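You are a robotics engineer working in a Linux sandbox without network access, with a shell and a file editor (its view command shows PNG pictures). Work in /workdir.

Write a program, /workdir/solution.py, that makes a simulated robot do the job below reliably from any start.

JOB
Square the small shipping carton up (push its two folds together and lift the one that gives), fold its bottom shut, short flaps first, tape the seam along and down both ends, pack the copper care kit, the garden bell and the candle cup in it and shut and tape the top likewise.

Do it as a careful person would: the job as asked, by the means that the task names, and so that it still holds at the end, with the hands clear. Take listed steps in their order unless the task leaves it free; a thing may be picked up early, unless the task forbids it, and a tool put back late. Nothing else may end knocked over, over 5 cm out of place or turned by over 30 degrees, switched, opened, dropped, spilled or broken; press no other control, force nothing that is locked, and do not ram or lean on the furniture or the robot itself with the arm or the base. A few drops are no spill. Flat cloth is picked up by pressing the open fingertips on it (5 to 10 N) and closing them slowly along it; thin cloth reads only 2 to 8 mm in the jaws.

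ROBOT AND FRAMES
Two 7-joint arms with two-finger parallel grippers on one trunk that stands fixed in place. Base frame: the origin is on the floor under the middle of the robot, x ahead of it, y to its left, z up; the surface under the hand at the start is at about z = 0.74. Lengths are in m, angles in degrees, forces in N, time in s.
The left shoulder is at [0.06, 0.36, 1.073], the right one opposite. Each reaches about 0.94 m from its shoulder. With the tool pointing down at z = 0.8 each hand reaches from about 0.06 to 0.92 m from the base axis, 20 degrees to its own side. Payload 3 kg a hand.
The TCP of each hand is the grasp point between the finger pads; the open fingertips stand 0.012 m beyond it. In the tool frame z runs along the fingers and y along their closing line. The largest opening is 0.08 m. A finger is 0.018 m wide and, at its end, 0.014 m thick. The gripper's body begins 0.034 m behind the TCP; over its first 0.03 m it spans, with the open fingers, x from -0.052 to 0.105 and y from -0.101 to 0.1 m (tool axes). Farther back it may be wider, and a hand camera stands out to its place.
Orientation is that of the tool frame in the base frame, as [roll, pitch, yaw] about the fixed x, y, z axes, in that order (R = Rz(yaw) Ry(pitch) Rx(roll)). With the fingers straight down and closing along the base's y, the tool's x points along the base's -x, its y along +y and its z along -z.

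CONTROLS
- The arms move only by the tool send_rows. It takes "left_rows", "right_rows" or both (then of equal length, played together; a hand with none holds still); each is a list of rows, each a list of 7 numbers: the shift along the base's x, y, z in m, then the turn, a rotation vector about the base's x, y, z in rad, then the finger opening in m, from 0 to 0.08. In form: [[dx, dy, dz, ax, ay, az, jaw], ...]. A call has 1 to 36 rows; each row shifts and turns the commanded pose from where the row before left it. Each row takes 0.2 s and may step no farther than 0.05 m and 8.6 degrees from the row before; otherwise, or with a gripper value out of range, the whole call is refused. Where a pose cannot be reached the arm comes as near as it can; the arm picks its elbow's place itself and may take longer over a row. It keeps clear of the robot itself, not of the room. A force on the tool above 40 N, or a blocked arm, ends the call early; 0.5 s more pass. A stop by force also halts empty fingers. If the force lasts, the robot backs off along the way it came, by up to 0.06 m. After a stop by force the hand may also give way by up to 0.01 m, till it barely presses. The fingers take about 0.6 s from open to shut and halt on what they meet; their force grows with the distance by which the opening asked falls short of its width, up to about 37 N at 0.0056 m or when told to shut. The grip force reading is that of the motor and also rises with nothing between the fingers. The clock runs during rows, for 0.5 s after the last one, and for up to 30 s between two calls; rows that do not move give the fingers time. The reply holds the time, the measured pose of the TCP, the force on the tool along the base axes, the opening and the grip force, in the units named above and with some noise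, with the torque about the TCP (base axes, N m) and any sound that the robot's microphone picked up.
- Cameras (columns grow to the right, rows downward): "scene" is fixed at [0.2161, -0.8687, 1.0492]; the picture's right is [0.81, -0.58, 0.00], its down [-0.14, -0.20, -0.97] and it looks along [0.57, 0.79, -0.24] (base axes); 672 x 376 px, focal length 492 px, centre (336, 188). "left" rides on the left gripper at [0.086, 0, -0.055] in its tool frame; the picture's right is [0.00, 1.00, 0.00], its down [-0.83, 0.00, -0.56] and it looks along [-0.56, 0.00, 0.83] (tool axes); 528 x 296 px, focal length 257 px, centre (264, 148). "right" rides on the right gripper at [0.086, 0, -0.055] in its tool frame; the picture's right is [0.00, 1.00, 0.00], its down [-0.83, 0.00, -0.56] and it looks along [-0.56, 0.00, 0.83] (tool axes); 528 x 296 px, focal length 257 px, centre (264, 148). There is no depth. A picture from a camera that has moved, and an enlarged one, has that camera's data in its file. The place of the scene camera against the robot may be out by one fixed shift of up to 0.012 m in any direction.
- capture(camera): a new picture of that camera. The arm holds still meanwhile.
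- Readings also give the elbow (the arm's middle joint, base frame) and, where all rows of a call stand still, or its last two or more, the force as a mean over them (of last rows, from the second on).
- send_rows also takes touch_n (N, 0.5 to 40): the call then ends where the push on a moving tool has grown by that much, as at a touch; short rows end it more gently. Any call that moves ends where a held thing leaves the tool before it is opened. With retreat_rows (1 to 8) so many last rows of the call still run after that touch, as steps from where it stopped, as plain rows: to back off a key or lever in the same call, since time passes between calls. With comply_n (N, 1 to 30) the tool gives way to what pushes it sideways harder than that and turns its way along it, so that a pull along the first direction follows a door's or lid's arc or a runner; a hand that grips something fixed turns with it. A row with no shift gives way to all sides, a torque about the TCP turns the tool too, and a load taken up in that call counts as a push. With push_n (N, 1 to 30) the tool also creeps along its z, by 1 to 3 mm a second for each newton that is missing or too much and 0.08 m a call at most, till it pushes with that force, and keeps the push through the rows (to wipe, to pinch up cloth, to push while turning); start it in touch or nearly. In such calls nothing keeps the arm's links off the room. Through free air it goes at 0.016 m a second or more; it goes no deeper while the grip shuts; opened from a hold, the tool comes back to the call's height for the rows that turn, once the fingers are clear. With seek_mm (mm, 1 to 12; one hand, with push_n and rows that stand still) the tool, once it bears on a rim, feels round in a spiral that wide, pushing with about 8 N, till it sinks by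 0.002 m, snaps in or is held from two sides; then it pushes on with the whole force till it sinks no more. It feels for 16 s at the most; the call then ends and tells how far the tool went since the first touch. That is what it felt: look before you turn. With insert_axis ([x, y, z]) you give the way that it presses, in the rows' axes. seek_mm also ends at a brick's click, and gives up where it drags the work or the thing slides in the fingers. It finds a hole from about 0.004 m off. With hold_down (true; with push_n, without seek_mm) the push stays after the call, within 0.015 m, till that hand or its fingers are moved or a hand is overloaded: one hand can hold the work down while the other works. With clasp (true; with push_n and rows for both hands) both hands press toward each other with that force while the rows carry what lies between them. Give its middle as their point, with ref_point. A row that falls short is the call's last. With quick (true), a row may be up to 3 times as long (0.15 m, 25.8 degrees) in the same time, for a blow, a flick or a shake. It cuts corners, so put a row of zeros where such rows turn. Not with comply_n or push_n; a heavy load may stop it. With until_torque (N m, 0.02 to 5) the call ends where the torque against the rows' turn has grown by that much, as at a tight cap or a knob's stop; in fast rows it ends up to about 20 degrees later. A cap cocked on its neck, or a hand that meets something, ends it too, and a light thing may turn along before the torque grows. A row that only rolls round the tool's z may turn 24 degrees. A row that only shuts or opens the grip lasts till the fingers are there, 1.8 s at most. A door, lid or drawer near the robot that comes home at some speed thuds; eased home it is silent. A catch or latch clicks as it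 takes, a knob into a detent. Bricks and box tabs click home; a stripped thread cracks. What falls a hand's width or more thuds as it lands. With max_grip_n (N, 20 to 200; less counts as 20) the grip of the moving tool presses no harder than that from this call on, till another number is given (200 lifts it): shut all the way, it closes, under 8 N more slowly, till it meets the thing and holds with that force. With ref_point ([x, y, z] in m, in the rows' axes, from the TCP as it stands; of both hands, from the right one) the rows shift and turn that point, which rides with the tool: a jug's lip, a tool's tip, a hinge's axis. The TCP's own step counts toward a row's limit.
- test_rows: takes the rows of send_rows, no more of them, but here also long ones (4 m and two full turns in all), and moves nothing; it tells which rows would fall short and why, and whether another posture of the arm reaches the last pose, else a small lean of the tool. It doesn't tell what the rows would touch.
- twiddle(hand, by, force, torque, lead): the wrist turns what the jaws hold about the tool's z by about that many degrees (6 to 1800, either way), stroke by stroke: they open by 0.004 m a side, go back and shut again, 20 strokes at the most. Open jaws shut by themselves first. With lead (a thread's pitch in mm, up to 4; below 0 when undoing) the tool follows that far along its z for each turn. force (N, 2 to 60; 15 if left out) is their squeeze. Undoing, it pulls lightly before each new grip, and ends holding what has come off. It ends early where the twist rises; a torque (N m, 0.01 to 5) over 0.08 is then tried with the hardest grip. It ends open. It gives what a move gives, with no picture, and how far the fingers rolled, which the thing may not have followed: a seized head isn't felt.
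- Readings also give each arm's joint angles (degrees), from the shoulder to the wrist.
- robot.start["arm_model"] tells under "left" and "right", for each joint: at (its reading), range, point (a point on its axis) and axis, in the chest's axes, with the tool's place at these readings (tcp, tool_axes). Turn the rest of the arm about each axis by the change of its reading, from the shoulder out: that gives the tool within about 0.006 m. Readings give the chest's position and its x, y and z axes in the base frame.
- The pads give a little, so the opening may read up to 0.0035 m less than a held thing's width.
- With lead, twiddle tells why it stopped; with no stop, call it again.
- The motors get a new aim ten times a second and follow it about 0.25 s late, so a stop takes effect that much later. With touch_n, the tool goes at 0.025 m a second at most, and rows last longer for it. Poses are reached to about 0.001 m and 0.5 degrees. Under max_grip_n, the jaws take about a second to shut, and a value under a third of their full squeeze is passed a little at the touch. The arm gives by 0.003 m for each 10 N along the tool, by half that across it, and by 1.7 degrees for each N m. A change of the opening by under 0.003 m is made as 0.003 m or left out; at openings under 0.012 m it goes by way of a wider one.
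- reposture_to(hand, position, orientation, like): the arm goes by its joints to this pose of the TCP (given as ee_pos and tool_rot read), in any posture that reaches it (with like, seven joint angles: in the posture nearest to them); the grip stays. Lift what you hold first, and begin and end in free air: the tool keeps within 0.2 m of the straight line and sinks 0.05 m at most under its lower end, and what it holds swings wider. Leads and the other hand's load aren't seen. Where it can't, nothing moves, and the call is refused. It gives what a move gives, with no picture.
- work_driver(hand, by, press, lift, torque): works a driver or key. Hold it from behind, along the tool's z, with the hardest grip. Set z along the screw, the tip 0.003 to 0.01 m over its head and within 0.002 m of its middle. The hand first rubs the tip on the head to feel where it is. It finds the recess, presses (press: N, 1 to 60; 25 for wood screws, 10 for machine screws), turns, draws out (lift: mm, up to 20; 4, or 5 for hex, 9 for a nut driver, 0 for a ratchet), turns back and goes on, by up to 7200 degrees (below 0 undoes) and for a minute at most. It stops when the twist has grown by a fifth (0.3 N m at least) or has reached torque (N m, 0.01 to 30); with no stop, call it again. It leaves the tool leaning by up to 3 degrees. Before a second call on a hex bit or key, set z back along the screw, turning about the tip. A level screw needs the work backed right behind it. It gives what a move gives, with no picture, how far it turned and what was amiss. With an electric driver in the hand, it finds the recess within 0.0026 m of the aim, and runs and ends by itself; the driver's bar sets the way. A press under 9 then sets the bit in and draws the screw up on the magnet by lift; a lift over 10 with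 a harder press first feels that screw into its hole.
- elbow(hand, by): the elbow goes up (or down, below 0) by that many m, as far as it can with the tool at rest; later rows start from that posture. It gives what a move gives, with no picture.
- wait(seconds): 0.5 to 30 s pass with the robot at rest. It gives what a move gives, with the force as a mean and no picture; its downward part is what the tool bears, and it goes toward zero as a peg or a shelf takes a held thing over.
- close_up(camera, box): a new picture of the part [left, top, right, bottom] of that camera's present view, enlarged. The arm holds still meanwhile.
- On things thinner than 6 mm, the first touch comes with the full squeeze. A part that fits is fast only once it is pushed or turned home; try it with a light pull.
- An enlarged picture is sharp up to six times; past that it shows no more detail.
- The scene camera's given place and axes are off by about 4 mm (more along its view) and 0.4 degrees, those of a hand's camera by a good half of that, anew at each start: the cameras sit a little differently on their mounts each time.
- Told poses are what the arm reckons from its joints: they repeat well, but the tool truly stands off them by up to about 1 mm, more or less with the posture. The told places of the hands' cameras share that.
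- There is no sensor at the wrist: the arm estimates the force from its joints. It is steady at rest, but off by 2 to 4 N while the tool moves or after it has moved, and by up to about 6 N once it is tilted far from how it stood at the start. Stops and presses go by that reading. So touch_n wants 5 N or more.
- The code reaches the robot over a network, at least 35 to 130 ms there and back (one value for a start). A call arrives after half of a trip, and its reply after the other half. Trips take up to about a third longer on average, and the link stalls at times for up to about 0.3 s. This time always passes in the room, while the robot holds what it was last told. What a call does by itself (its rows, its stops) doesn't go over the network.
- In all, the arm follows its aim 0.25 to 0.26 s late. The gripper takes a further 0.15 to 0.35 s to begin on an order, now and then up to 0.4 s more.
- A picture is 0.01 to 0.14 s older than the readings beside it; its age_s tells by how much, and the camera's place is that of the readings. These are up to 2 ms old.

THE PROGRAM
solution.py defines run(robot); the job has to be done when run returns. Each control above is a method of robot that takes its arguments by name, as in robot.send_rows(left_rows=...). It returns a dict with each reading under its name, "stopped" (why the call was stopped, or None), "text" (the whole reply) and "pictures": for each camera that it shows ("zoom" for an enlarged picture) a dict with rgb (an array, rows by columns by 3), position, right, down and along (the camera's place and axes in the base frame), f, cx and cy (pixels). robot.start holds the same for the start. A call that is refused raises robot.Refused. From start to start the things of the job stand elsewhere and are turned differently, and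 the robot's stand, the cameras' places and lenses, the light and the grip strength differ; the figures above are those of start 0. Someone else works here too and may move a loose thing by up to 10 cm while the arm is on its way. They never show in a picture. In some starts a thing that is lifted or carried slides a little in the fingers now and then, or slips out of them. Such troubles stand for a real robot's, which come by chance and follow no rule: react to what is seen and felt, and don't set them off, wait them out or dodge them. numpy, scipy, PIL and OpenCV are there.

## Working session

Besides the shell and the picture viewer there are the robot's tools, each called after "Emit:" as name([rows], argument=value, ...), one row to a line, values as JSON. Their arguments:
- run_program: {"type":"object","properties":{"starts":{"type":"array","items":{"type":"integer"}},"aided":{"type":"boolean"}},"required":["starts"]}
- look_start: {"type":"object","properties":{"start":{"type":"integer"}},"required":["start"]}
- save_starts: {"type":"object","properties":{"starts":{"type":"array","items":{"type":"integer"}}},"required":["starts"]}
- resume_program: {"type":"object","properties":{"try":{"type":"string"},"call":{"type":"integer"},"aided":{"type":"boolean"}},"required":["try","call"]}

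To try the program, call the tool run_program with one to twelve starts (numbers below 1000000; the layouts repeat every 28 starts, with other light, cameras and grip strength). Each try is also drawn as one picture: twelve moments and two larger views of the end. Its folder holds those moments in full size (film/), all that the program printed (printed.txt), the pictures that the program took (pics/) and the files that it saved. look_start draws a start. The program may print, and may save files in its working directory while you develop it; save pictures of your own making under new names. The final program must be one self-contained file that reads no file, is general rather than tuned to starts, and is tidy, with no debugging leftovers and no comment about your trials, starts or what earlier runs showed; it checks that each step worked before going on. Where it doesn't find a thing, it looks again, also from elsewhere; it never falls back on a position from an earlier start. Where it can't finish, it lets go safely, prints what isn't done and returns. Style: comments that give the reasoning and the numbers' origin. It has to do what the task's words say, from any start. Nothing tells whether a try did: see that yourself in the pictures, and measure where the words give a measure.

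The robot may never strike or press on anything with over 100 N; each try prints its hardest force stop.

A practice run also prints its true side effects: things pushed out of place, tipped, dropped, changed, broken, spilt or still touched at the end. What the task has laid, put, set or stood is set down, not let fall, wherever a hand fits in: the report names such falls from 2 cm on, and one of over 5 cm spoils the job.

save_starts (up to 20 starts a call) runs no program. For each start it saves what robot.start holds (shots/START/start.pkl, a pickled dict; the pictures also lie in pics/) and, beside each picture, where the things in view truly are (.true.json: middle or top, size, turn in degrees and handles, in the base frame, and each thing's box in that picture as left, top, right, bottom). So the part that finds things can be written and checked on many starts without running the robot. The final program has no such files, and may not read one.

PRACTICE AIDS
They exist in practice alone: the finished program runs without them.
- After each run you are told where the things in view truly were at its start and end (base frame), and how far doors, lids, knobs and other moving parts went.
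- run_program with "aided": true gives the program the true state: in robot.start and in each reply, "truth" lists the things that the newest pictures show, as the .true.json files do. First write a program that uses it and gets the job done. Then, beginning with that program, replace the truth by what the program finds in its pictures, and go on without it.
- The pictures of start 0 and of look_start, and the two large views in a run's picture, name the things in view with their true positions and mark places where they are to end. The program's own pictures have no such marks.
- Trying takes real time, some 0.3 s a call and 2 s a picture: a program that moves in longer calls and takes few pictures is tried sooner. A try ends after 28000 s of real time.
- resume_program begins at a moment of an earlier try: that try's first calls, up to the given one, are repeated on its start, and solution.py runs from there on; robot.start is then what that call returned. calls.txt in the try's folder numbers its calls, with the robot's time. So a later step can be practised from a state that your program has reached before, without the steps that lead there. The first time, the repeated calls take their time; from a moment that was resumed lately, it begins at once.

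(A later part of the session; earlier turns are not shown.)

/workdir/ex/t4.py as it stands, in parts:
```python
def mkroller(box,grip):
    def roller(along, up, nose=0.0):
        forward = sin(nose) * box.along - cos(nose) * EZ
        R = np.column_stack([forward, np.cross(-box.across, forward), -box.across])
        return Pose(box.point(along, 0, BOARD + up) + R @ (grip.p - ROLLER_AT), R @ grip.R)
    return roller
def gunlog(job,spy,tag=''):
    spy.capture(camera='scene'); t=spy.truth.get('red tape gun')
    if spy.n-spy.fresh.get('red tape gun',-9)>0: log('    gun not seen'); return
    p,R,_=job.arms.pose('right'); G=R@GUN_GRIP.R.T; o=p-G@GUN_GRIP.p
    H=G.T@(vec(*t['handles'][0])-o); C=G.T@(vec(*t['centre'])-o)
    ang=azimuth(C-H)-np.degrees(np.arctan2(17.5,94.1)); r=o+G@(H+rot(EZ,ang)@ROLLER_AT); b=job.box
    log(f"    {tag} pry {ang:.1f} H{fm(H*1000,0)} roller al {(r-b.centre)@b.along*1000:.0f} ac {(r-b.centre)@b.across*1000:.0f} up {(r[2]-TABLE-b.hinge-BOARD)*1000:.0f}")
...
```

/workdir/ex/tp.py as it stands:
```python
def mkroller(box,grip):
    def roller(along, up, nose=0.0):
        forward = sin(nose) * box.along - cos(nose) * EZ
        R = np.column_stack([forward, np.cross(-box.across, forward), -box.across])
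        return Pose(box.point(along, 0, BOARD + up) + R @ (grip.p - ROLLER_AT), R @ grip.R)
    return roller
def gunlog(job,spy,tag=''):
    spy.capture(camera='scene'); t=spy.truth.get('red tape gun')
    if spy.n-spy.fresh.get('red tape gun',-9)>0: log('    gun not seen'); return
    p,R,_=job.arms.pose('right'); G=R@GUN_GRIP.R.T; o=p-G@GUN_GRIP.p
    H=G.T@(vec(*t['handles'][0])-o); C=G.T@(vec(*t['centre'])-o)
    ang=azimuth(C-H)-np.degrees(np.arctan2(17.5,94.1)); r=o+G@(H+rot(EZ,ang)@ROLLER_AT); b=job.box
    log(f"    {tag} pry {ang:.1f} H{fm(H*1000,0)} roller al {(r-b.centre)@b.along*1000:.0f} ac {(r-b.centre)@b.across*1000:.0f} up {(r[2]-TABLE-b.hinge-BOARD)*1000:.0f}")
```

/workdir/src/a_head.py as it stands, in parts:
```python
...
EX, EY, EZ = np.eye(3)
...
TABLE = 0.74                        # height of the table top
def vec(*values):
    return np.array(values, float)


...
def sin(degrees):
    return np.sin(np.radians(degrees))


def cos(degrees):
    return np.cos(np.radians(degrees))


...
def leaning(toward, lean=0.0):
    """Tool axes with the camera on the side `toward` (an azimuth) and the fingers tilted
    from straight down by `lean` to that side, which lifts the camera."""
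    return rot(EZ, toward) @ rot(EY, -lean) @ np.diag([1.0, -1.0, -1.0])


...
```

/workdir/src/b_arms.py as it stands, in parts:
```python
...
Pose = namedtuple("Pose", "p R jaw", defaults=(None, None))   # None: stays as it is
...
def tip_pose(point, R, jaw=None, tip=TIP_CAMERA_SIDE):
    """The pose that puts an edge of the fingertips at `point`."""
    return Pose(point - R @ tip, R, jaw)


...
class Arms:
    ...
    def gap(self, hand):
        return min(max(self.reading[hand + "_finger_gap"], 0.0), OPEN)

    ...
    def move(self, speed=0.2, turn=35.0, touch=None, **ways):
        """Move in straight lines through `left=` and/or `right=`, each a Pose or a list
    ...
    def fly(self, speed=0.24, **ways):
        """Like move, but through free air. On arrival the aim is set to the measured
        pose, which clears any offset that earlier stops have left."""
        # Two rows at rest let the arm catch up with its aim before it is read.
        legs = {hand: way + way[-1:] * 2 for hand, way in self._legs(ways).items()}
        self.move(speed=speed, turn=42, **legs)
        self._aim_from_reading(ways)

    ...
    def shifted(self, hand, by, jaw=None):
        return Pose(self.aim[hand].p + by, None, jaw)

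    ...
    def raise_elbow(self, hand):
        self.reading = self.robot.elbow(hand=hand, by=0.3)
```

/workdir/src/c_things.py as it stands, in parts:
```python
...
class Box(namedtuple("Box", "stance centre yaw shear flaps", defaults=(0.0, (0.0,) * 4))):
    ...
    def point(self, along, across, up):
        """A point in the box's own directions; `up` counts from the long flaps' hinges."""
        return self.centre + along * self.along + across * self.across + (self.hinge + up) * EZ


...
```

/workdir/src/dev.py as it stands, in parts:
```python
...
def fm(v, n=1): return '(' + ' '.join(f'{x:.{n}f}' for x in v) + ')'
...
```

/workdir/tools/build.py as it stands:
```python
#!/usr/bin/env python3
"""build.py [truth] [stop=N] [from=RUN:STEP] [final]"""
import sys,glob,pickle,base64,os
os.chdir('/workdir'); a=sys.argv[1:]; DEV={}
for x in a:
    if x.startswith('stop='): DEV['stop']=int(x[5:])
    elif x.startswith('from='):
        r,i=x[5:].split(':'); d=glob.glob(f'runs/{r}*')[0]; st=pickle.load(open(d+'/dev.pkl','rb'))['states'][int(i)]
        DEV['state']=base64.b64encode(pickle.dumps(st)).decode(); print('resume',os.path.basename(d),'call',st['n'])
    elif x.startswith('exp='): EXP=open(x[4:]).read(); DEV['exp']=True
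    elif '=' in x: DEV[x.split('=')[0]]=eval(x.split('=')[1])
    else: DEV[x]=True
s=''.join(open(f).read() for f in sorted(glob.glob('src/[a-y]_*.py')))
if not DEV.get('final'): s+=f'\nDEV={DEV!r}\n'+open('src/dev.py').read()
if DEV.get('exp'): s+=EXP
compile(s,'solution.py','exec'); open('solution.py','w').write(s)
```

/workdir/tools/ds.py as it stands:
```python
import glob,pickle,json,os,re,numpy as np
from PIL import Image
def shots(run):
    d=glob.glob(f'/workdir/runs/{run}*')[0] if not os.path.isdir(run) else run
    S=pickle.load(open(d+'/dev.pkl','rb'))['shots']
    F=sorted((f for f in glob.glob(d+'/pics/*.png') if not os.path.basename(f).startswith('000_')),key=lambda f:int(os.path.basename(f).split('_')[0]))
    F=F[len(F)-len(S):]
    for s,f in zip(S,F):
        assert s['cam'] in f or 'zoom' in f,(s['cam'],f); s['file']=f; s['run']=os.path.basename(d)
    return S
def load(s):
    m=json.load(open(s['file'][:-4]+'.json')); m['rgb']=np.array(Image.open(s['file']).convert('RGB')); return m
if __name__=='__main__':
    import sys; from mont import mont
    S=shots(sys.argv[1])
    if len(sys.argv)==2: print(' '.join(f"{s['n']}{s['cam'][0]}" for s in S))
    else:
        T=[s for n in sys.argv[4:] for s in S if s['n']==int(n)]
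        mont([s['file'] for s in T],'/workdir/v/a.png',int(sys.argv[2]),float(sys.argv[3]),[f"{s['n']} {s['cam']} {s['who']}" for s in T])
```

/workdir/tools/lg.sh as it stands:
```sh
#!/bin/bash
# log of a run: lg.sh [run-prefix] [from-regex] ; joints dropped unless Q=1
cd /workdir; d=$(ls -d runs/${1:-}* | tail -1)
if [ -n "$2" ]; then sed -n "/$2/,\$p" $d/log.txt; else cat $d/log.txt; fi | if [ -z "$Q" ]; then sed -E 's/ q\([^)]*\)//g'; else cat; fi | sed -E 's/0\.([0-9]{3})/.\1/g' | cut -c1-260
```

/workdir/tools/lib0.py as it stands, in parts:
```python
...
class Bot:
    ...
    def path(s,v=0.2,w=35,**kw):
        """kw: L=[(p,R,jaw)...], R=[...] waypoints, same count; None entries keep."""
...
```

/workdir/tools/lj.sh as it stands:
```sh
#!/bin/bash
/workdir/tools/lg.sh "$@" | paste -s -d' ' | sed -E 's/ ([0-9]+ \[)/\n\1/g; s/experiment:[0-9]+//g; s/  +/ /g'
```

Emit:
resume_program(try="060_start13", call=130, aided=true)

```text
start 13: the program ran to its end; ended at 258 s after 23 calls; force stops 0; side effects: ship carton back bottom is still touched; ship carton front bottom is still touched; ship gun is still touched; picture: runs/061_start13/film.png
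truly, at the start (base frame, m): small shipping carton middle [0.686, -0.186, 0.742], turned -65.0 degrees; copper care kit middle [0.888, 0.166, 0.756], turned 173.0 degrees; small shipping carton inside top [0.64, -0.206, 0.818], turned -65.0 degrees; garden bell middle [0.72, 0.054, 0.765], turned 139.0 degrees; candle cup middle [0.665, 0.185, 0.759], turned -45.0 degrees; small shipping carton back bottom flap middle [0.663, -0.361, 0.751], turned to 0.0 degrees (shut 90.0, open 0.0); small shipping carton front bottom flap middle [0.6, -0.225, 0.742], turned to 0.0 degrees (shut 90.0, open 0.0); small shipping carton left bottom flap middle [0.589, -0.191, 0.748], turned to 0.0 degrees (shut 90.0, open 0.0); small shipping carton right bottom flap middle [0.681, -0.391, 0.744], turned to -0.0 degrees (shut 90.0, open 0.0); small shipping carton back wall middle [0.748, -0.322, 0.751], turned to 178.0 degrees (shut 90.0, open 0.0); small shipping carton left wall middle [0.671, -0.154, 0.748], turned to 2.0 degrees (shut 90.0, open 0.0); small shipping carton right wall middle [0.763, -0.354, 0.744], turned to 2.0 degrees (shut 90.0, open 0.0); small shipping carton back top flap middle [0.833, -0.283, 0.751], turned to 0.0 degrees (shut 90.0, open 0.0); small shipping carton front top flap middle [0.771, -0.146, 0.742], turned to 0.0 degrees (shut 90.0, open 0.0); small shipping carton left top flap middle [0.753, -0.116, 0.748], turned to 0.0 degrees (shut 90.0, open 0.0)
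truly, at the end (base frame, m): small shipping carton middle [0.685, -0.023, 0.871], turned -180.0 degrees; copper care kit middle [0.6, 0.277, 0.756], turned 90.0 degrees; small shipping carton inside top [0.685, -0.1, 0.921], turned -180.0 degrees; garden bell middle [0.766, 0.197, 0.765], turned 139.0 degrees; candle cup middle [0.665, 0.185, 0.759], turned -45.0 degrees; small shipping carton right bottom flap middle [0.608, -0.102, 0.919], turned to 95.8 degrees (shut 90.0, open 0.0); red tape gun middle [0.749, -0.099, 1.079], turned -131.0 degrees; small shipping carton right wall middle [0.57, -0.1, 0.871], turned to 87.4 degrees (shut 90.0, open 0.0); small shipping carton back bottom flap middle [0.679, -0.139, 0.927], turned to 90.4 degrees (shut 90.0, open 0.0); small shipping carton front bottom flap middle [0.685, -0.061, 0.927], turned to 90.4 degrees (shut 90.0, open 0.0); small shipping carton back wall middle [0.679, -0.177, 0.871], turned to 92.6 degrees (shut 90.0, open 0.0); small shipping carton left bottom flap middle [0.756, -0.098, 0.921], turned to 93.5 degrees (shut 90.0, open 0.0); small shipping carton right top flap middle [0.57, -0.1, 0.781], turned to -0.0 degrees (shut 90.0, open 0.0); small shipping carton back top flap middle [0.679, -0.176, 0.778], turned to 1.3 degrees (shut 90.0, open 0.0); small shipping carton front top flap middle [0.685, -0.023, 0.778], turned to -0.3 degrees (shut 90.0, open 0.0); small shipping carton left top flap middle [0.794, -0.1, 0.782], turned to -0.0 degrees (shut 90.0, open 0.0)
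truly, parts that move: small shipping carton back bottom flap turns from 90 (shut) to 0 (open) degrees: 0 at the start, 0 to 90.4 on the way, 90.4 at the end; small shipping carton front bottom flap turns from 90 (shut) to 0 (open) degrees: 0 at the start, 0 to 90.4 on the way, 90.4 at the end; small shipping carton left bottom flap turns from 90 (shut) to 0 (open) degrees: 0 at the start, 0 to 93.5 on the way, 93.5 at the end; small shipping carton right bottom flap turns from 90 (shut) to 0 (open) degrees: -0 at the start, -0 to 95.8 on the way, 95.8 at the end; small shipping carton back wall turns from 90 (shut) to 0 (open) degrees: 178 at the start, 92.6 to 178 on the way, 92.6 at the end; small shipping carton left wall turns from 90 (shut) to 0 (open) degrees: 2 at the start, 2 to 87.4 on the way, 87.4 at the end; small shipping carton right wall turns from 90 (shut) to 0 (open) degrees: 2 at the start, 2 to 87.4 on the way, 87.4 at the end; small shipping carton back top flap turns from 90 (shut) to 0 (open) degrees: 0 at the start, 0 to 1.4 on the way, 1.3 at the end
ok 18 calls 153
```

```bash
cd /workdir && tools/lj.sh 061 | tail -18
```

```text
131 [242] R p(.844 -.236 1.054) F(2 1 -2) T(-0.48 0.09 0.23) g22.0/20 
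132 [244] R p(.848 -.096 1.054) F(2 0 -1) T(-0.30 0.34 0.02) g22.0/20 pry -0.2 H(-0 0 -3) roller al 133 ac 3 up -55
134 [245] R p(.839 -.096 1.053) F(7 1 -3) T(-0.30 -0.19 0.28) g22.0/20 (0.12, -.055, -1) pry 0.3 H(0 -0 -2) roller al 126 ac 2 up -56
136 [246] R p(.836 -.096 1.052) F(7 0 -3) T(-0.30 -0.56 0.14) g23.2/19 heard: rip (0.11, -.055, -3) pry 3.3 H(1 -3 -3) roller al 126 ac 3 up -59
138 [247] R p(.833 -.098 1.052) F(8 1 -3) T(-0.34 -0.31 0.19) g23.8/20 (.104, -.055, -4) pry 5.5 H(1 -6 -4) roller al 127 ac 2 up -59
140 [248] R p(.831 -.097 1.067) F(7 0 -4) T(-0.36 -0.24 0.20) g23.9/20 (.102, -0.04, -4) pry 5.5 H(1 -6 -4) roller al 125 ac 3 up -44
142 [250] R p(.829 -.097 1.082) F(7 1 -4) T(-0.16 -0.48 0.16) g24.2/20 heard: rip (0.1, -.025, -4) pry 6.9 H(1 -7 -4) roller al 128 ac 3 up -30
144 [251] R p(.827 -.098 1.099) F(7 0 -4) T(-0.27 -0.50 0.17) g24.4/20 heard: rip (.098, -.008, -4) pry 7.4 H(1 -8 -5) roller al 127 ac 3 up -13
146 [252] R p(.825 -.097 1.111) F(6 2 -2) T(-0.22 -0.29 -0.02) g24.6/20 heard: rip (.096, .003, -4) pry 7.1 H(1 -8 -5) roller al 123 ac 4 up -1
148 [254] R p(.812 -.097 1.117) F(8 -0 -0) T(-0.20 -0.37 0.21) g24.7/20 (0.09, .007, -2) pry 7.9 H(2 -8 -5) roller al 120 ac 5 up 4
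150 [256] R p(.786 -.097 1.121) F(6 0 4) T(-0.15 -0.61 0.11) g26.6/20 (0.07, .008, 0) pry 12.1 H(3 -12 -6) roller al 114 ac 5 up 8
152 [258] R p(.734 -.097 1.118) F(4 1 4) T(-0.27 0.48 0.27) g22.6/20 heard: rip, rip (0.02, .008, 0) pry -2.2 H(3 2 -6) roller al 11 ac 6 up 8
```

```bash
cd /workdir && cat >> ex/tp.py <<'E'
def pressed(along,up,normal,nose,N=8.0,T=3.5):
    F=N*vec(-sin(normal),cos(normal))+T*vec(cos(normal),sin(normal))
    r=0.179*vec(sin(nose),-cos(nose))-0.032*vec(cos(nose),sin(nose)); l=vec(-r[1],r[0])
    d=0.0004*F+l*(l@F)/19
    return along-d[0],up-d[1],nose
E
cat ex/tp.py > ex/t4.py; cat >> ex/t4.py <<'E'
GUN_GRIP = Pose(vec(0.058, 0, 0.0), leaning(0, 26))
def experiment(job,spy):
    a=job.arms; a.aim['right']=a.aim['right']._replace(jaw=0.0)
    job.box=job.box._replace(centre=vec(0.682,-0.0992,TABLE),shear=2.6)
    box=job.box; roller=mkroller(box,GUN_GRIP)
    beside = roller(0.134, -0.055,0)
    a.fly(right=[Pose(vec(0.68, -0.42, 1.08)), Pose(vec(0.74, -0.33, 1.1), beside.R), Pose(beside.p - 0.14 * EY-0.005*EX)])
    a.move(right=beside,speed=0.1); g0=a.gap('right')
    def go(steps,**k):
        for s in steps:
            a.move(right=roller(*s),speed=0.025,turn=15); gunlog(job,spy,fm(np.array(s)*[1000,1000,1],0))
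    go([(0.108,-0.055,-3),(0.101,-0.008,-3),(0.099,0.010,-3),(0.097,0.015,-3),(0.09,0.010,0),(0.06,0.009,0),(0.02,0.008,0)])
    back=(a.gap('right')-g0)*9.5
    go([(0.02+back,0.008,0)])
    beside = leaning(box.yaw + 90, -40)
    a.move(left=a.shifted("left", vec(-0.03, 0, 0.05)))
    a.fly(left=[a.shifted("left", 0.1 * EY), tip_pose(box.point(0.02, 0.06, 0.035), beside, 0.06)])
    a.move(left=tip_pose(box.point(0.02, 0.06, 0.008), beside), speed=0.05)
    a.move(left=tip_pose(box.point(0.02, 0.06, -0.0075), beside), speed=0.012)
    go([(-0.045,0.007,0)])
    a.raise_elbow('right')
    go([pressed(-0.11,0.012,0,0)]+[pressed(-0.1136-0.012*sin(f),0.012*cos(f),f,n) for f,n in ((25,12),(50,32),(70,48),(90,60))]+[pressed(-0.1256,u,90,60) for u in (-0.025,-0.05)])
    go([(-0.13, -0.046, 55), (-0.16, -0.04, 40), (-0.17, 0.07, 20)])
E
python3 tools/build.py truth exp=ex/t4.py from=055:9 n=130
```

```text
resume 055_start13 call 114
```

Emit:
resume_program(try="060_start13", call=130, aided=true)

```text
start 13: the program ran to its end; ended at 297 s after 45 calls; force stops 0; side effects: ship carton front bottom is still touched; ship gun is still touched; picture: runs/062_start13/film.png
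truly, at the start (base frame, m): small shipping carton middle [0.686, -0.186, 0.742], turned -65.0 degrees; copper care kit middle [0.888, 0.166, 0.756], turned 173.0 degrees; small shipping carton inside top [0.64, -0.206, 0.818], turned -65.0 degrees; garden bell middle [0.72, 0.054, 0.765], turned 139.0 degrees; candle cup middle [0.665, 0.185, 0.759], turned -45.0 degrees; small shipping carton back bottom flap middle [0.663, -0.361, 0.751], turned to 0.0 degrees (shut 90.0, open 0.0); small shipping carton front bottom flap middle [0.6, -0.225, 0.742], turned to 0.0 degrees (shut 90.0, open 0.0); small shipping carton left bottom flap middle [0.589, -0.191, 0.748], turned to 0.0 degrees (shut 90.0, open 0.0); small shipping carton right bottom flap middle [0.681, -0.391, 0.744], turned to -0.0 degrees (shut 90.0, open 0.0); small shipping carton back wall middle [0.748, -0.322, 0.751], turned to 178.0 degrees (shut 90.0, open 0.0); small shipping carton left wall middle [0.671, -0.154, 0.748], turned to 2.0 degrees (shut 90.0, open 0.0); small shipping carton right wall middle [0.763, -0.354, 0.744], turned to 2.0 degrees (shut 90.0, open 0.0); small shipping carton back top flap middle [0.833, -0.283, 0.751], turned to 0.0 degrees (shut 90.0, open 0.0); small shipping carton front top flap middle [0.771, -0.146, 0.742], turned to 0.0 degrees (shut 90.0, open 0.0); small shipping carton left top flap middle [0.753, -0.116, 0.748], turned to 0.0 degrees (shut 90.0, open 0.0)
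truly, at the end (base frame, m): small shipping carton middle [0.692, -0.019, 0.871], turned -174.0 degrees; copper care kit middle [0.6, 0.277, 0.756], turned 90.0 degrees; small shipping carton inside top [0.699, -0.095, 0.921], turned -174.0 degrees; garden bell middle [0.766, 0.197, 0.765], turned 139.0 degrees; candle cup middle [0.665, 0.185, 0.759], turned -45.0 degrees; small shipping carton front bottom flap middle [0.696, -0.057, 0.927], turned to 90.4 degrees (shut 90.0, open 0.0); red tape gun middle [0.508, -0.102, 1.153], turned -11.0 degrees; small shipping carton left bottom flap middle [0.769, -0.087, 0.921], turned to 93.5 degrees (shut 90.0, open 0.0); small shipping carton back bottom flap middle [0.697, -0.134, 0.927], turned to 90.1 degrees (shut 90.0, open 0.0); small shipping carton right bottom flap middle [0.623, -0.104, 0.919], turned to 95.7 degrees (shut 90.0, open 0.0); small shipping carton left wall middle [0.808, -0.084, 0.871], turned to 87.5 degrees (shut 90.0, open 0.0); small shipping carton back wall middle [0.701, -0.172, 0.871], turned to 92.5 degrees (shut 90.0, open 0.0); small shipping carton right wall middle [0.585, -0.107, 0.871], turned to 87.5 degrees (shut 90.0, open 0.0); small shipping carton right top flap middle [0.585, -0.106, 0.781], turned to -0.0 degrees (shut 90.0, open 0.0); small shipping carton back top flap middle [0.701, -0.172, 0.778], turned to 0.5 degrees (shut 90.0, open 0.0); carton leaflet middle [1.054, -0.234, 0.873], turned -103.0 degrees
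truly, parts that move: small shipping carton back bottom flap turns from 90 (shut) to 0 (open) degrees: 0 at the start, 0 to 90.4 on the way, 90.1 at the end; small shipping carton front bottom flap turns from 90 (shut) to 0 (open) degrees: 0 at the start, 0 to 90.4 on the way, 90.4 at the end; small shipping carton left bottom flap turns from 90 (shut) to 0 (open) degrees: 0 at the start, 0 to 93.5 on the way, 93.5 at the end; small shipping carton right bottom flap turns from 90 (shut) to 0 (open) degrees: -0 at the start, -0 to 95.8 on the way, 95.7 at the end; small shipping carton back wall turns from 90 (shut) to 0 (open) degrees: 178 at the start, 92.5 to 178 on the way, 92.5 at the end; small shipping carton left wall turns from 90 (shut) to 0 (open) degrees: 2 at the start, 2 to 87.5 on the way, 87.5 at the end; small shipping carton right wall turns from 90 (shut) to 0 (open) degrees: 2 at the start, 2 to 87.5 on the way, 87.5 at the end; small shipping carton back top flap turns from 90 (shut) to 0 (open) degrees: 0 at the start, -0.2 to 1.4 on the way, 0.5 at the end
ok 18 calls 175
```

```bash
cd /workdir && Q=1 tools/lj.sh 062 | tail -28 | sed 's/go:[0-9]*//'
```

```text
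131 [242] R p(.845 -.239 1.053) F(2 1 -2) g22.0 q(-17 58 27 50 42 80 -101) 
132 [244] R p(.848 -.098 1.054) F(3 1 -2) g22.0 q(-6 61 29 46 41 71 -95) 
133 [245] R p(.834 -.100 1.053) F(7 2 -3) g23.3 q(-8 56 29 55 42 69 -96) heard: rip (108 -55 -3) pry 3.8 H(0 -4 -0) roller al 126 ac -1 up -57
135 [248] R p(.826 -.100 1.100) F(8 -1 -4) g24.1 q(-8 52 30 55 42 71 -93) heard: rip (101 -8 -3) pry 6.4 H(1 -7 -1) roller al 126 ac -1 up -12
137 [249] R p(.823 -.099 1.118) F(4 1 -2) g23.9 q(-8 52 30 54 42 72 -91) (99 10 -3) pry 5.6 H(1 -5 -2) roller al 118 ac 1 up 7
139 [250] R p(.821 -.098 1.122) F(3 1 -4) g22.0 q(-8 51 30 54 42 73 -90) (97 15 -3) pry -0.1 H(2 -0 -1) roller al 96 ac 1 up 13
141 [252] R p(.804 -.099 1.119) F(3 1 -2) g22.0 q(-11 45 31 66 45 68 -96) (90 10 0) pry -0.5 H(2 0 -1) roller al 86 ac 0 up 9
143 [254] R p(.774 -.100 1.119) F(3 -0 -0) g22.0 q(-15 38 33 77 48 65 -100) (60 9 0) pry 0.1 H(2 -0 -1) roller al 59 ac -0 up 8
145 [256] R p(.734 -.099 1.119) F(4 0 4) g22.0 q(-18 30 35 89 53 63 -104) heard: snap, rip, rip (20 8 0) pry 0.2 H(1 -0 -1) roller al 18 ac -0 up 8
147 [257] R p(.734 -.099 1.119) F(4 0 4) g22.0 q(-18 30 35 89 53 63 -104) (20 8 0) pry 0.2 H(1 -0 -1) roller al 18 ac 0 up 8
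149 [259] L p(.574 -.098 .984) F(2 -2 0) g80.0 q(31 22 14 108 -46 37 78) 
150 [262] L p(.703 -.036 .967) F(1 -1 0) g60.0 q(-19 55 59 91 -13 38 -62) 
151 [263] L p(.703 -.038 .949) F(1 -0 2) g60.0 q(-18 57 58 91 -13 36 -63) 
152 [265] L p(.702 -.039 .943) F(-2 -0 19) g59.9 q(-18 58 58 91 -13 35 -63) 
153 [269] R p(.670 -.099 1.119) F(4 0 8) g22.0 q(-23 18 38 105 61 62 -110) heard: rip, rip (-45 7 0) pry 0.1 H(2 -1 -1) roller al -46 ac 0 up 8
155 [270] R p(.670 -.099 1.119) F(4 0 9) g22.0 q(-23 18 38 105 61 62 -110) right hand out of reach, approached as far as the arm can: row 1
156 [273] R p(.600 -.099 1.118) F(2 1 -3) g22.0 q(-26 5 39 119 70 65 -116) heard: rip, rip (-115 9 0) pry -0.2 H(2 0 -0) roller al -115 ac 0 up 7
158 [275] R p(.559 -.099 1.120) F(3 0 -2) g22.0 q(-26 -6 38 130 80 64 -131) (-119 7 12) pry -0.0 H(2 -0 -0) roller al -119 ac 1 up 6
160 [279] R p(.495 -.099 1.104) F(4 1 -2) g22.0 q(-21 -22 36 146 98 63 -156) (-120 5 32) pry -0.3 H(2 0 -0) roller al -120 ac -0 up 3
162 [282] R p(.451 -.100 1.078) F(2 2 2) g22.1 q(-17 -29 36 157 112 63 -178) (-121 3 48) pry -0.6 H(1 0 -0) roller al -121 ac -1 up 1
164 [284] R p(.423 -.099 1.052) F(-3 -0 4) g22.0 q(-16 -32 39 164 124 65 -196) (-120 2 60) pry 0.1 H(1 -0 -0) roller al -119 ac 0 up 3
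166 [286] R p(.420 -.098 1.030) F(-18 0 18) g23.8 q(-17 -28 41 164 126 67 -202) (-120 -23 60) pry 5.5 H(-3 -7 -1) roller al -114 ac 4 up 1
168 [287] R p(.425 -.098 1.000) F(3 1 -2) g23.5 q(-19 -20 43 163 127 66 -208) heard: rip (-120 -48 60) pry -5.5 H(-4 5 -2) roller al -135 ac 2 up -60
170 [288] R p(.426 -.099 1.014) F(3 1 -4) g23.5 q(-18 -24 41 163 124 64 -198) (-130 -46 55) pry -5.0 H(-4 5 -2) roller al -144 ac 2 up -54
172 [291] R p(.433 -.099 1.048) F(3 1 -4) g23.5 q(-16 -28 37 159 111 63 -173) (-160 -40 40) pry -5.6 H(-4 6 -3) roller al -177 ac 2 up -45
174 [297] R p(.482 -.099 1.178) F(2 2 -3) g22.9 q(-19 -28 31 141 87 70 -132) heard: snap (-170 70 20) pry -3.1 H(-3 4 -3) roller al -181 ac 3 up 71
```

```bash
cd /workdir && python3 - <<'E'
import sys; sys.path.insert(0,'tools')
from ds import *
ims=[]
for run,ns in (('061',(151,153)),('062',(142,146,157,165,169,175))):
    S={s['n']:s for s in shots(run)}
    for n in ns:
        ims.append(Image.open(S[n]['file']).crop((200,120,470,340)).resize((405,330),Image.LANCZOS))
W=Image.new('RGB',(405*4,660))
for i,m in enumerate(ims): W.paste(m,(405*(i%4),330*(i//4)))
W.save('v/a.png')
E
```

```text
(no output)
```

View /workdir/v/a.png

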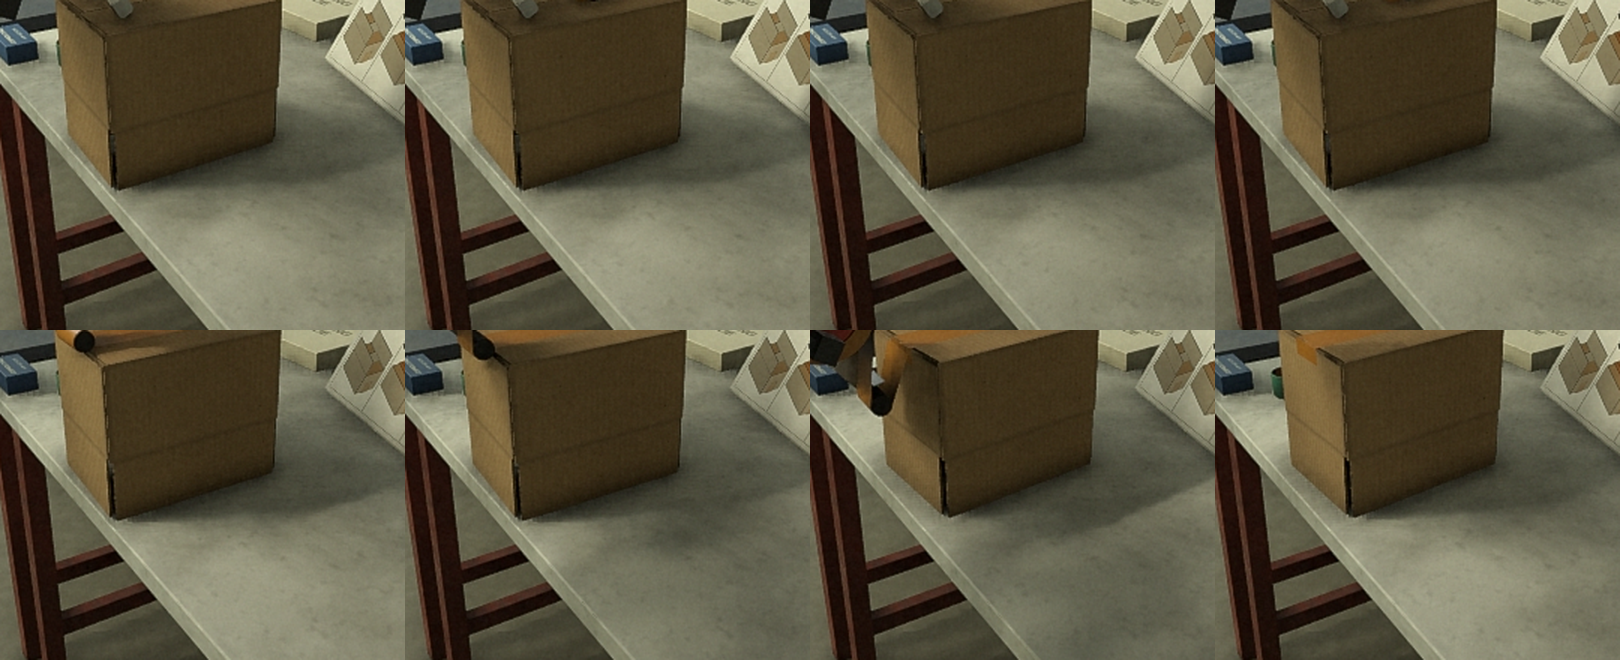

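```bash
cd /workdir && python3 - <<'E'
import sys; sys.path.insert(0,'tools')
from ds import *
ims=[]
for run,ns in (('061',(151,153)),('062',(140,142,144,146,157,165,175))):
    S={s['n']:s for s in shots(run)}
    for n in ns:
        ims.append(Image.open(S[n]['file']).crop((220,70,420,170)).resize((560,280),Image.LANCZOS))
W=Image.new('RGB',(560*3,840))
for i,m in enumerate(ims): W.paste(m,(560*(i%3),280*(i//3)))
W.save('v/a.png')
E
```

```text
(no output)
```

View /workdir/v/a.png

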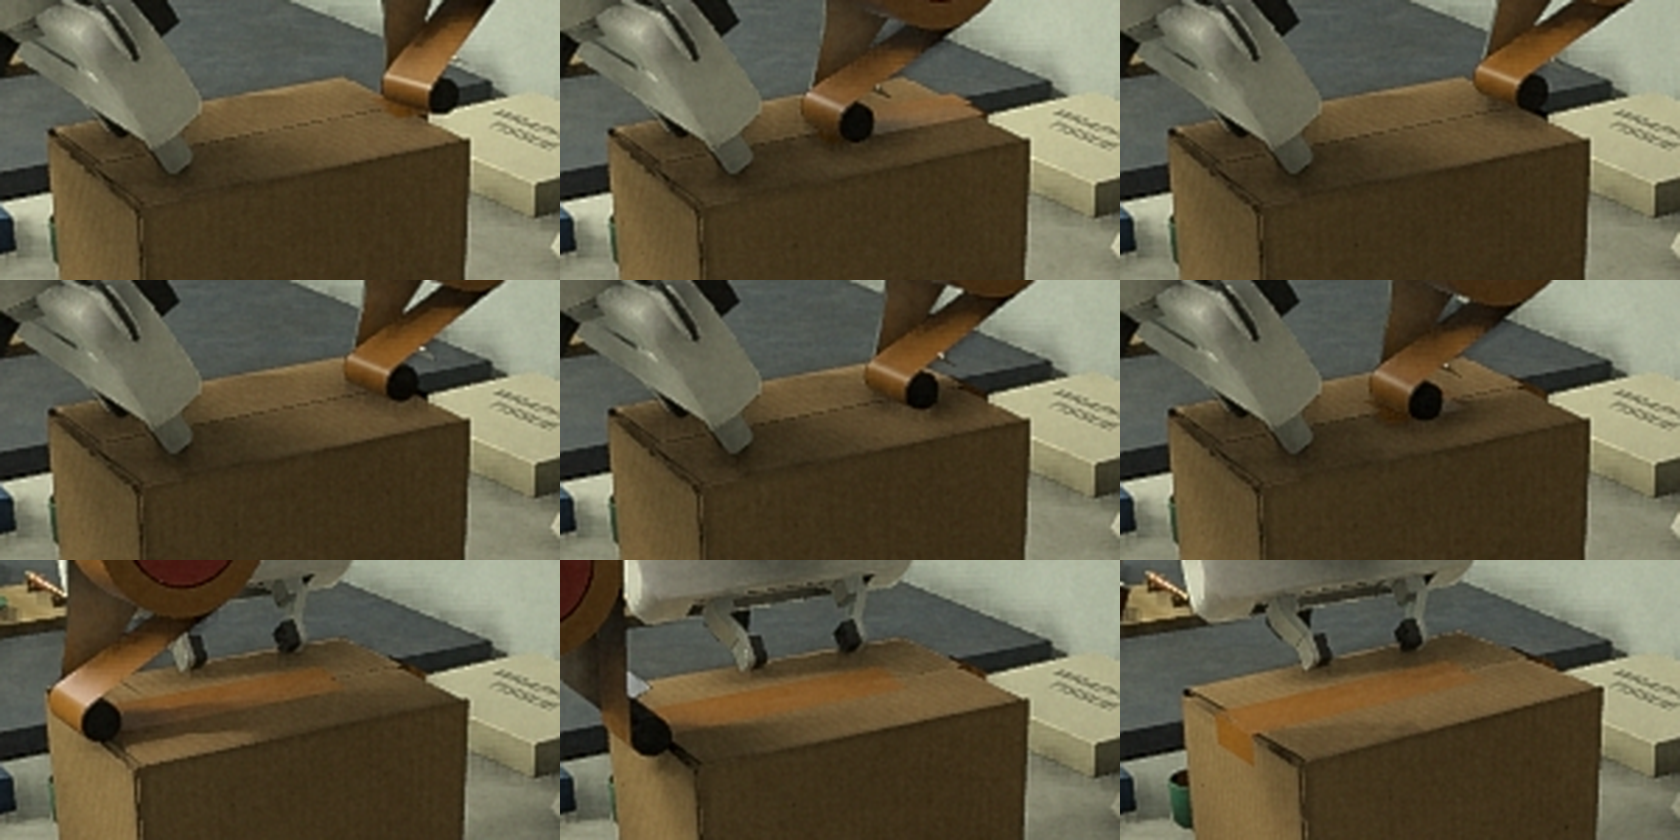

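```bash
cd /workdir && cat ex/tp.py > ex/t4.py; cat >> ex/t4.py <<'E'
GUN_GRIP = Pose(vec(0.058, 0, 0.0), leaning(0, 26))
def experiment(job,spy):
    a=job.arms; a.aim['right']=a.aim['right']._replace(jaw=0.0)
    job.box=job.box._replace(centre=vec(0.682,-0.0992,TABLE),shear=2.6)
    box=job.box; roller=mkroller(box,GUN_GRIP)
    beside = roller(0.134, -0.055,0)
    a.fly(right=[Pose(vec(0.68, -0.42, 1.08)), Pose(vec(0.74, -0.33, 1.1), beside.R), Pose(beside.p - 0.14 * EY-0.005*EX)])
    a.move(right=beside,speed=0.1); g0=a.gap('right')
    def go(steps,**k):
        for s in steps:
            a.move(right=roller(*s),speed=0.025,turn=15); gunlog(job,spy,fm(np.array(s)*[1000,1000,1],0))
    go([(0.106,-0.058,-3),(0.099,-0.004,-3),(0.106,0.006,-3),(0.106,0.016,-2),(0.102,0.014,0),(0.100,0.006,0),(0.06,0.006,0),(0.02,0.006,0)])
    beside = leaning(box.yaw + 90, -40)
    a.move(left=a.shifted("left", vec(-0.03, 0, 0.05)))
    a.fly(left=[a.shifted("left", 0.1 * EY), tip_pose(box.point(0.02, 0.06, 0.035), beside, 0.06)])
    a.move(left=tip_pose(box.point(0.02, 0.06, 0.008), beside), speed=0.05)
    a.move(left=tip_pose(box.point(0.02, 0.06, -0.0075), beside), speed=0.012)
    go([(-0.045,0.006,0),(-0.108,0.006,0),(-0.122,0.007,15),(-0.130,0.0,35),(-0.131,-0.012,50),(-0.130,-0.022,58),(-0.115,-0.024,58),(-0.115,-0.058,58)])
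    go([(-0.135, -0.058, 55), (-0.16, -0.05, 40), (-0.17, 0.0, 30),(-0.17, 0.07, 20)])
E
python3 tools/build.py truth exp=ex/t4.py from=055:9 n=130
```

```text
resume 055_start13 call 114
```

Emit:
resume_program(try="060_start13", call=130, aided=true)

```text
start 13: the program ran to its end; ended at 298 s after 46 calls; force stops 0; side effects: ship carton front bottom is still touched; ship gun is still touched; picture: runs/063_start13/film.png
truly, at the start (base frame, m): small shipping carton middle [0.686, -0.186, 0.742], turned -65.0 degrees; copper care kit middle [0.888, 0.166, 0.756], turned 173.0 degrees; small shipping carton inside top [0.64, -0.206, 0.818], turned -65.0 degrees; garden bell middle [0.72, 0.054, 0.765], turned 139.0 degrees; candle cup middle [0.665, 0.185, 0.759], turned -45.0 degrees; small shipping carton back bottom flap middle [0.663, -0.361, 0.751], turned to 0.0 degrees (shut 90.0, open 0.0); small shipping carton front bottom flap middle [0.6, -0.225, 0.742], turned to 0.0 degrees (shut 90.0, open 0.0); small shipping carton left bottom flap middle [0.589, -0.191, 0.748], turned to 0.0 degrees (shut 90.0, open 0.0); small shipping carton right bottom flap middle [0.681, -0.391, 0.744], turned to -0.0 degrees (shut 90.0, open 0.0); small shipping carton back wall middle [0.748, -0.322, 0.751], turned to 178.0 degrees (shut 90.0, open 0.0); small shipping carton left wall middle [0.671, -0.154, 0.748], turned to 2.0 degrees (shut 90.0, open 0.0); small shipping carton right wall middle [0.763, -0.354, 0.744], turned to 2.0 degrees (shut 90.0, open 0.0); small shipping carton back top flap middle [0.833, -0.283, 0.751], turned to 0.0 degrees (shut 90.0, open 0.0); small shipping carton front top flap middle [0.771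, -0.146, 0.742], turned to 0.0 degrees (shut 90.0, open 0.0); small shipping carton left top flap middle [0.753, -0.116, 0.748], turned to 0.0 degrees (shut 90.0, open 0.0)
truly, at the end (base frame, m): small shipping carton middle [0.685, -0.023, 0.871], turned -180.0 degrees; copper care kit middle [0.6, 0.277, 0.756], turned 90.0 degrees; small shipping carton inside top [0.685, -0.1, 0.921], turned -180.0 degrees; garden bell middle [0.766, 0.197, 0.765], turned 139.0 degrees; candle cup middle [0.665, 0.185, 0.759], turned -45.0 degrees; small shipping carton front bottom flap middle [0.685, -0.061, 0.927], turned to 90.4 degrees (shut 90.0, open 0.0); red tape gun middle [0.509, -0.102, 1.148], turned -6.0 degrees; small shipping carton left bottom flap middle [0.755, -0.098, 0.921], turned to 93.5 degrees (shut 90.0, open 0.0); small shipping carton back bottom flap middle [0.678, -0.138, 0.927], turned to 90.2 degrees (shut 90.0, open 0.0); small shipping carton right bottom flap middle [0.608, -0.101, 0.919], turned to 95.7 degrees (shut 90.0, open 0.0); small shipping carton left wall middle [0.793, -0.1, 0.871], turned to 87.4 degrees (shut 90.0, open 0.0); small shipping carton back wall middle [0.678, -0.176, 0.871], turned to 92.6 degrees (shut 90.0, open 0.0); small shipping carton right wall middle [0.57, -0.1, 0.871], turned to 87.4 degrees (shut 90.0, open 0.0); small shipping carton left top flap middle [0.793, -0.1, 0.781], turned to -0.0 degrees (shut 90.0, open 0.0); small shipping carton back top flap middle [0.678, -0.176, 0.778], turned to 1.0 degrees (shut 90.0, open 0.0); small shipping carton right top flap middle [0.57, -0.1, 0.782], turned to -0.0 degrees (shut 90.0, open 0.0)
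truly, parts that move: small shipping carton back bottom flap turns from 90 (shut) to 0 (open) degrees: 0 at the start, 0 to 90.4 on the way, 90.2 at the end; small shipping carton front bottom flap turns from 90 (shut) to 0 (open) degrees: 0 at the start, 0 to 90.4 on the way, 90.4 at the end; small shipping carton left bottom flap turns from 90 (shut) to 0 (open) degrees: 0 at the start, 0 to 93.5 on the way, 93.5 at the end; small shipping carton right bottom flap turns from 90 (shut) to 0 (open) degrees: -0 at the start, -0 to 95.8 on the way, 95.7 at the end; small shipping carton back wall turns from 90 (shut) to 0 (open) degrees: 178 at the start, 92.6 to 178 on the way, 92.6 at the end; small shipping carton left wall turns from 90 (shut) to 0 (open) degrees: 2 at the start, 2 to 87.4 on the way, 87.4 at the end; small shipping carton right wall turns from 90 (shut) to 0 (open) degrees: 2 at the start, 2 to 87.4 on the way, 87.4 at the end; small shipping carton back top flap turns from 90 (shut) to 0 (open) degrees: 0 at the start, 0 to 1.3 on the way, 1 at the end
ok 18 calls 176
```

```bash
cd /workdir && Q=1 tools/lj.sh 063 | tail -28 | sed 's/go:[0-9]*//'
```

```text
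131 [242] R p(.845 -.239 1.053) F(3 1 -2) g22.0 q(-17 59 28 49 41 81 -101) 
132 [244] R p(.848 -.099 1.054) F(3 1 -2) g22.0 q(-6 61 29 46 41 71 -95) 
133 [245] R p(.832 -.100 1.050) F(7 1 -3) g23.5 q(-8 56 30 56 43 68 -97) heard: rip (106 -58 -3) pry 5.2 H(1 -5 -1) roller al 128 ac -0 up -61
135 [248] R p(.825 -.100 1.104) F(8 -1 -4) g24.2 q(-9 52 30 56 42 70 -93) heard: rip (99 -4 -3) pry 6.4 H(1 -7 -2) roller al 125 ac 0 up -8
137 [249] R p(.830 -.099 1.113) F(4 1 -3) g23.6 q(-7 54 30 51 41 73 -90) (106 6 -3) pry 5.1 H(2 -5 -1) roller al 123 ac 1 up 1
139 [250] R p(.827 -.099 1.124) F(2 1 -4) g22.0 q(-8 52 30 52 42 73 -90) heard: rip (106 16 -2) pry -0.3 H(3 0 0) roller al 104 ac 0 up 14
141 [252] R p(.817 -.099 1.123) F(2 0 -2) g22.0 q(-10 48 31 60 43 69 -94) (102 14 0) pry 0.1 H(3 -0 0) roller al 102 ac -1 up 11
143 [253] R p(.815 -.099 1.119) F(3 0 5) g22.0 q(-10 48 31 61 44 69 -95) (100 6 0) pry -0.6 H(2 0 -0) roller al 97 ac 1 up 9
145 [255] R p(.775 -.099 1.119) F(3 0 5) g22.0 q(-15 38 34 77 48 64 -100) heard: rip (60 6 0) pry 0.0 H(2 -0 0) roller al 59 ac 1 up 8
147 [257] R p(.735 -.099 1.119) F(3 1 6) g22.0 q(-19 30 36 89 53 62 -104) heard: rip (20 6 0) pry 0.1 H(2 -0 -0) roller al 19 ac 1 up 8
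149 [259] L p(.574 -.098 .984) F(3 -2 1) g80.0 q(31 22 14 108 -46 37 78) 
150 [262] L p(.702 -.036 .967) F(2 -2 1) g60.0 q(-19 55 59 91 -13 38 -62) 
151 [264] L p(.702 -.039 .949) F(2 -0 2) g60.0 q(-18 57 58 91 -13 36 -63) 
152 [265] L p(.703 -.039 .943) F(-3 1 18) g59.8 q(-18 58 58 91 -13 36 -63) 
153 [269] R p(.670 -.099 1.119) F(4 1 8) g22.0 q(-24 18 38 105 61 62 -110) heard: rip, rip (-45 6 0) pry 0.0 H(2 -0 -0) roller al -46 ac 1 up 8
155 [272] R p(.608 -.099 1.119) F(4 2 8) g22.0 q(-27 6 39 118 69 64 -115) heard: rip, rip (-108 6 0) pry -0.4 H(2 -0 0) roller al -110 ac -0 up 9
157 [275] R p(.546 -.099 1.119) F(4 0 -3) g22.1 q(-26 -10 38 133 84 64 -134) (-122 7 15) pry -1.0 H(2 0 0) roller al -126 ac -1 up 5
159 [279] R p(.477 -.099 1.097) F(4 1 -2) g22.1 q(-20 -25 36 150 102 63 -160) (-130 0 35) pry -1.4 H(2 1 0) roller al -133 ac -0 up -3
161 [282] R p(.436 -.098 1.059) F(4 2 -2) g22.1 q(-16 -30 38 160 116 63 -183) (-131 -12 50) pry -0.5 H(3 -0 1) roller al -130 ac -0 up -15
163 [284] R p(.418 -.099 1.032) F(4 1 -3) g22.1 q(-16 -29 40 164 125 65 -198) (-130 -22 58) pry -0.5 H(3 1 0) roller al -128 ac 0 up -24
165 [285] R p(.433 -.099 1.029) F(-1 2 -3) g23.4 q(-18 -25 40 162 123 65 -198) (-115 -24 58) pry -4.3 H(3 3 -1) roller al -124 ac 1 up -38
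167 [287] R p(.433 -.099 .995) F(1 1 -2) g23.4 q(-20 -18 42 161 125 65 -206) (-115 -58 58) pry -4.6 H(3 4 -1) roller al -124 ac 1 up -71
169 [288] R p(.420 -.099 1.002) F(4 2 -3) g23.5 q(-19 -22 43 164 125 65 -200) (-135 -58 55) pry -5.2 H(3 5 -1) roller al -145 ac 1 up -70
171 [291] R p(.433 -.099 1.039) F(3 1 -4) g23.4 q(-17 -26 39 159 112 63 -175) (-160 -50 40) pry -4.1 H(3 4 -1) roller al -169 ac 0 up -57
173 [294] R p(.452 -.099 1.102) F(2 0 -4) g23.4 q(-17 -30 34 153 99 66 -153) (-170 0 30) pry -4.5 H(4 4 -1) roller al -182 ac 2 up -7
175 [298] R p(.482 -.099 1.181) F(3 2 -4) g23.0 q(-20 -29 31 141 87 71 -132) (-170 70 20) pry -3.7 H(3 3 -1) roller al -181 ac 1 up 67
```

```bash
cd /workdir && cat ex/tp.py > ex/t4.py; cat >> ex/t4.py <<'E'
GUN_GRIP = Pose(vec(0.058, 0, 0.0), leaning(0, 26))
def experiment(job,spy):
    a=job.arms; a.aim['right']=a.aim['right']._replace(jaw=0.0); a.aim['left']=a.aim['left']._replace(jaw=0.06)
    job.box=job.box._replace(centre=vec(0.682,-0.0992,TABLE),shear=2.6)
    box=job.box; roller=mkroller(box,GUN_GRIP)
    def go(steps,**k):
        for s in steps:
            a.move(right=[roller(*s)]*3,speed=0.025,turn=15); gunlog(job,spy,fm(np.array(s)*[1000,1000,1],0))
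    go([(-0.130,-0.016,66),(-0.124,-0.016,66),(-0.121,-0.016,66),(-0.118,-0.016,66)])
    spy.close_up(camera='scene',box=[170,90,310,200])
    go([(-0.115,-0.016,66),(-0.112,-0.016,66),(-0.111,-0.03,66),(-0.110,-0.045,66)])
    spy.close_up(camera='scene',box=[170,90,310,200])
E
python3 tools/build.py truth T exp=ex/t4.py from=055:9 n=163
```

```text
resume 055_start13 call 114
```

Emit:
resume_program(try="063_start13", call=163, aided=true)

```text
start 13: the program ran to its end; ended at 296 s after 18 calls; force stops 0; side effects: ship carton front bottom is still touched; ship gun is still touched; picture: runs/064_start13/film.png
truly, at the start (base frame, m): small shipping carton middle [0.686, -0.186, 0.742], turned -65.0 degrees; copper care kit middle [0.888, 0.166, 0.756], turned 173.0 degrees; small shipping carton inside top [0.64, -0.206, 0.818], turned -65.0 degrees; garden bell middle [0.72, 0.054, 0.765], turned 139.0 degrees; candle cup middle [0.665, 0.185, 0.759], turned -45.0 degrees; small shipping carton back bottom flap middle [0.663, -0.361, 0.751], turned to 0.0 degrees (shut 90.0, open 0.0); small shipping carton front bottom flap middle [0.6, -0.225, 0.742], turned to 0.0 degrees (shut 90.0, open 0.0); small shipping carton left bottom flap middle [0.589, -0.191, 0.748], turned to 0.0 degrees (shut 90.0, open 0.0); small shipping carton right bottom flap middle [0.681, -0.391, 0.744], turned to -0.0 degrees (shut 90.0, open 0.0); small shipping carton back wall middle [0.748, -0.322, 0.751], turned to 178.0 degrees (shut 90.0, open 0.0); small shipping carton left wall middle [0.671, -0.154, 0.748], turned to 2.0 degrees (shut 90.0, open 0.0); small shipping carton right wall middle [0.763, -0.354, 0.744], turned to 2.0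 degrees (shut 90.0, open 0.0); small shipping carton back top flap middle [0.833, -0.283, 0.751], turned to 0.0 degrees (shut 90.0, open 0.0); small shipping carton front top flap middle [0.771, -0.146, 0.742], turned to 0.0 degrees (shut 90.0, open 0.0); small shipping carton left top flap middle [0.753, -0.116, 0.748], turned to 0.0 degrees (shut 90.0, open 0.0)
truly, at the end (base frame, m): small shipping carton middle [0.685, -0.023, 0.871], turned -180.0 degrees; copper care kit middle [0.6, 0.277, 0.756], turned 90.0 degrees; small shipping carton inside top [0.685, -0.1, 0.921], turned -180.0 degrees; garden bell middle [0.766, 0.197, 0.765], turned 139.0 degrees; small shipping carton front bottom flap middle [0.685, -0.061, 0.927], turned to 90.4 degrees (shut 90.0, open 0.0); red tape gun middle [0.462, -0.102, 0.981], turned -3.0 degrees; small shipping carton left bottom flap middle [0.756, -0.098, 0.921], turned to 93.5 degrees (shut 90.0, open 0.0); small shipping carton back bottom flap middle [0.679, -0.138, 0.927], turned to 90.3 degrees (shut 90.0, open 0.0); small shipping carton right bottom flap middle [0.608, -0.101, 0.919], turned to 95.7 degrees (shut 90.0, open 0.0); small shipping carton left wall middle [0.794, -0.1, 0.871], turned to 87.4 degrees (shut 90.0, open 0.0); small shipping carton back wall middle [0.679, -0.176, 0.871], turned to 92.6 degrees (shut 90.0, open 0.0); small shipping carton right wall middle [0.57, -0.1, 0.871], turned to 87.4 degrees (shut 90.0, open 0.0); small shipping carton back top flap middle [0.679, -0.176, 0.778], turned to 1.0 degrees (shut 90.0, open 0.0); small shipping carton right top flap middle [0.57, -0.1, 0.782], turned to -0.0 degrees (shut 90.0, open 0.0); carton leaflet middle [1.054, -0.234,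 0.873], turned -103.0 degrees
truly, parts that move: small shipping carton back bottom flap turns from 90 (shut) to 0 (open) degrees: 0 at the start, 0 to 90.4 on the way, 90.3 at the end; small shipping carton front bottom flap turns from 90 (shut) to 0 (open) degrees: 0 at the start, 0 to 90.4 on the way, 90.4 at the end; small shipping carton left bottom flap turns from 90 (shut) to 0 (open) degrees: 0 at the start, 0 to 93.5 on the way, 93.5 at the end; small shipping carton right bottom flap turns from 90 (shut) to 0 (open) degrees: -0 at the start, -0 to 95.8 on the way, 95.7 at the end; small shipping carton back wall turns from 90 (shut) to 0 (open) degrees: 178 at the start, 92.6 to 178 on the way, 92.6 at the end; small shipping carton left wall turns from 90 (shut) to 0 (open) degrees: 2 at the start, 2 to 87.4 on the way, 87.4 at the end; small shipping carton right wall turns from 90 (shut) to 0 (open) degrees: 2 at the start, 2 to 87.4 on the way, 87.4 at the end; small shipping carton back top flap turns from 90 (shut) to 0 (open) degrees: 0 at the start, 0 to 1.3 on the way, 1 at the end
ok 18 calls 181
```

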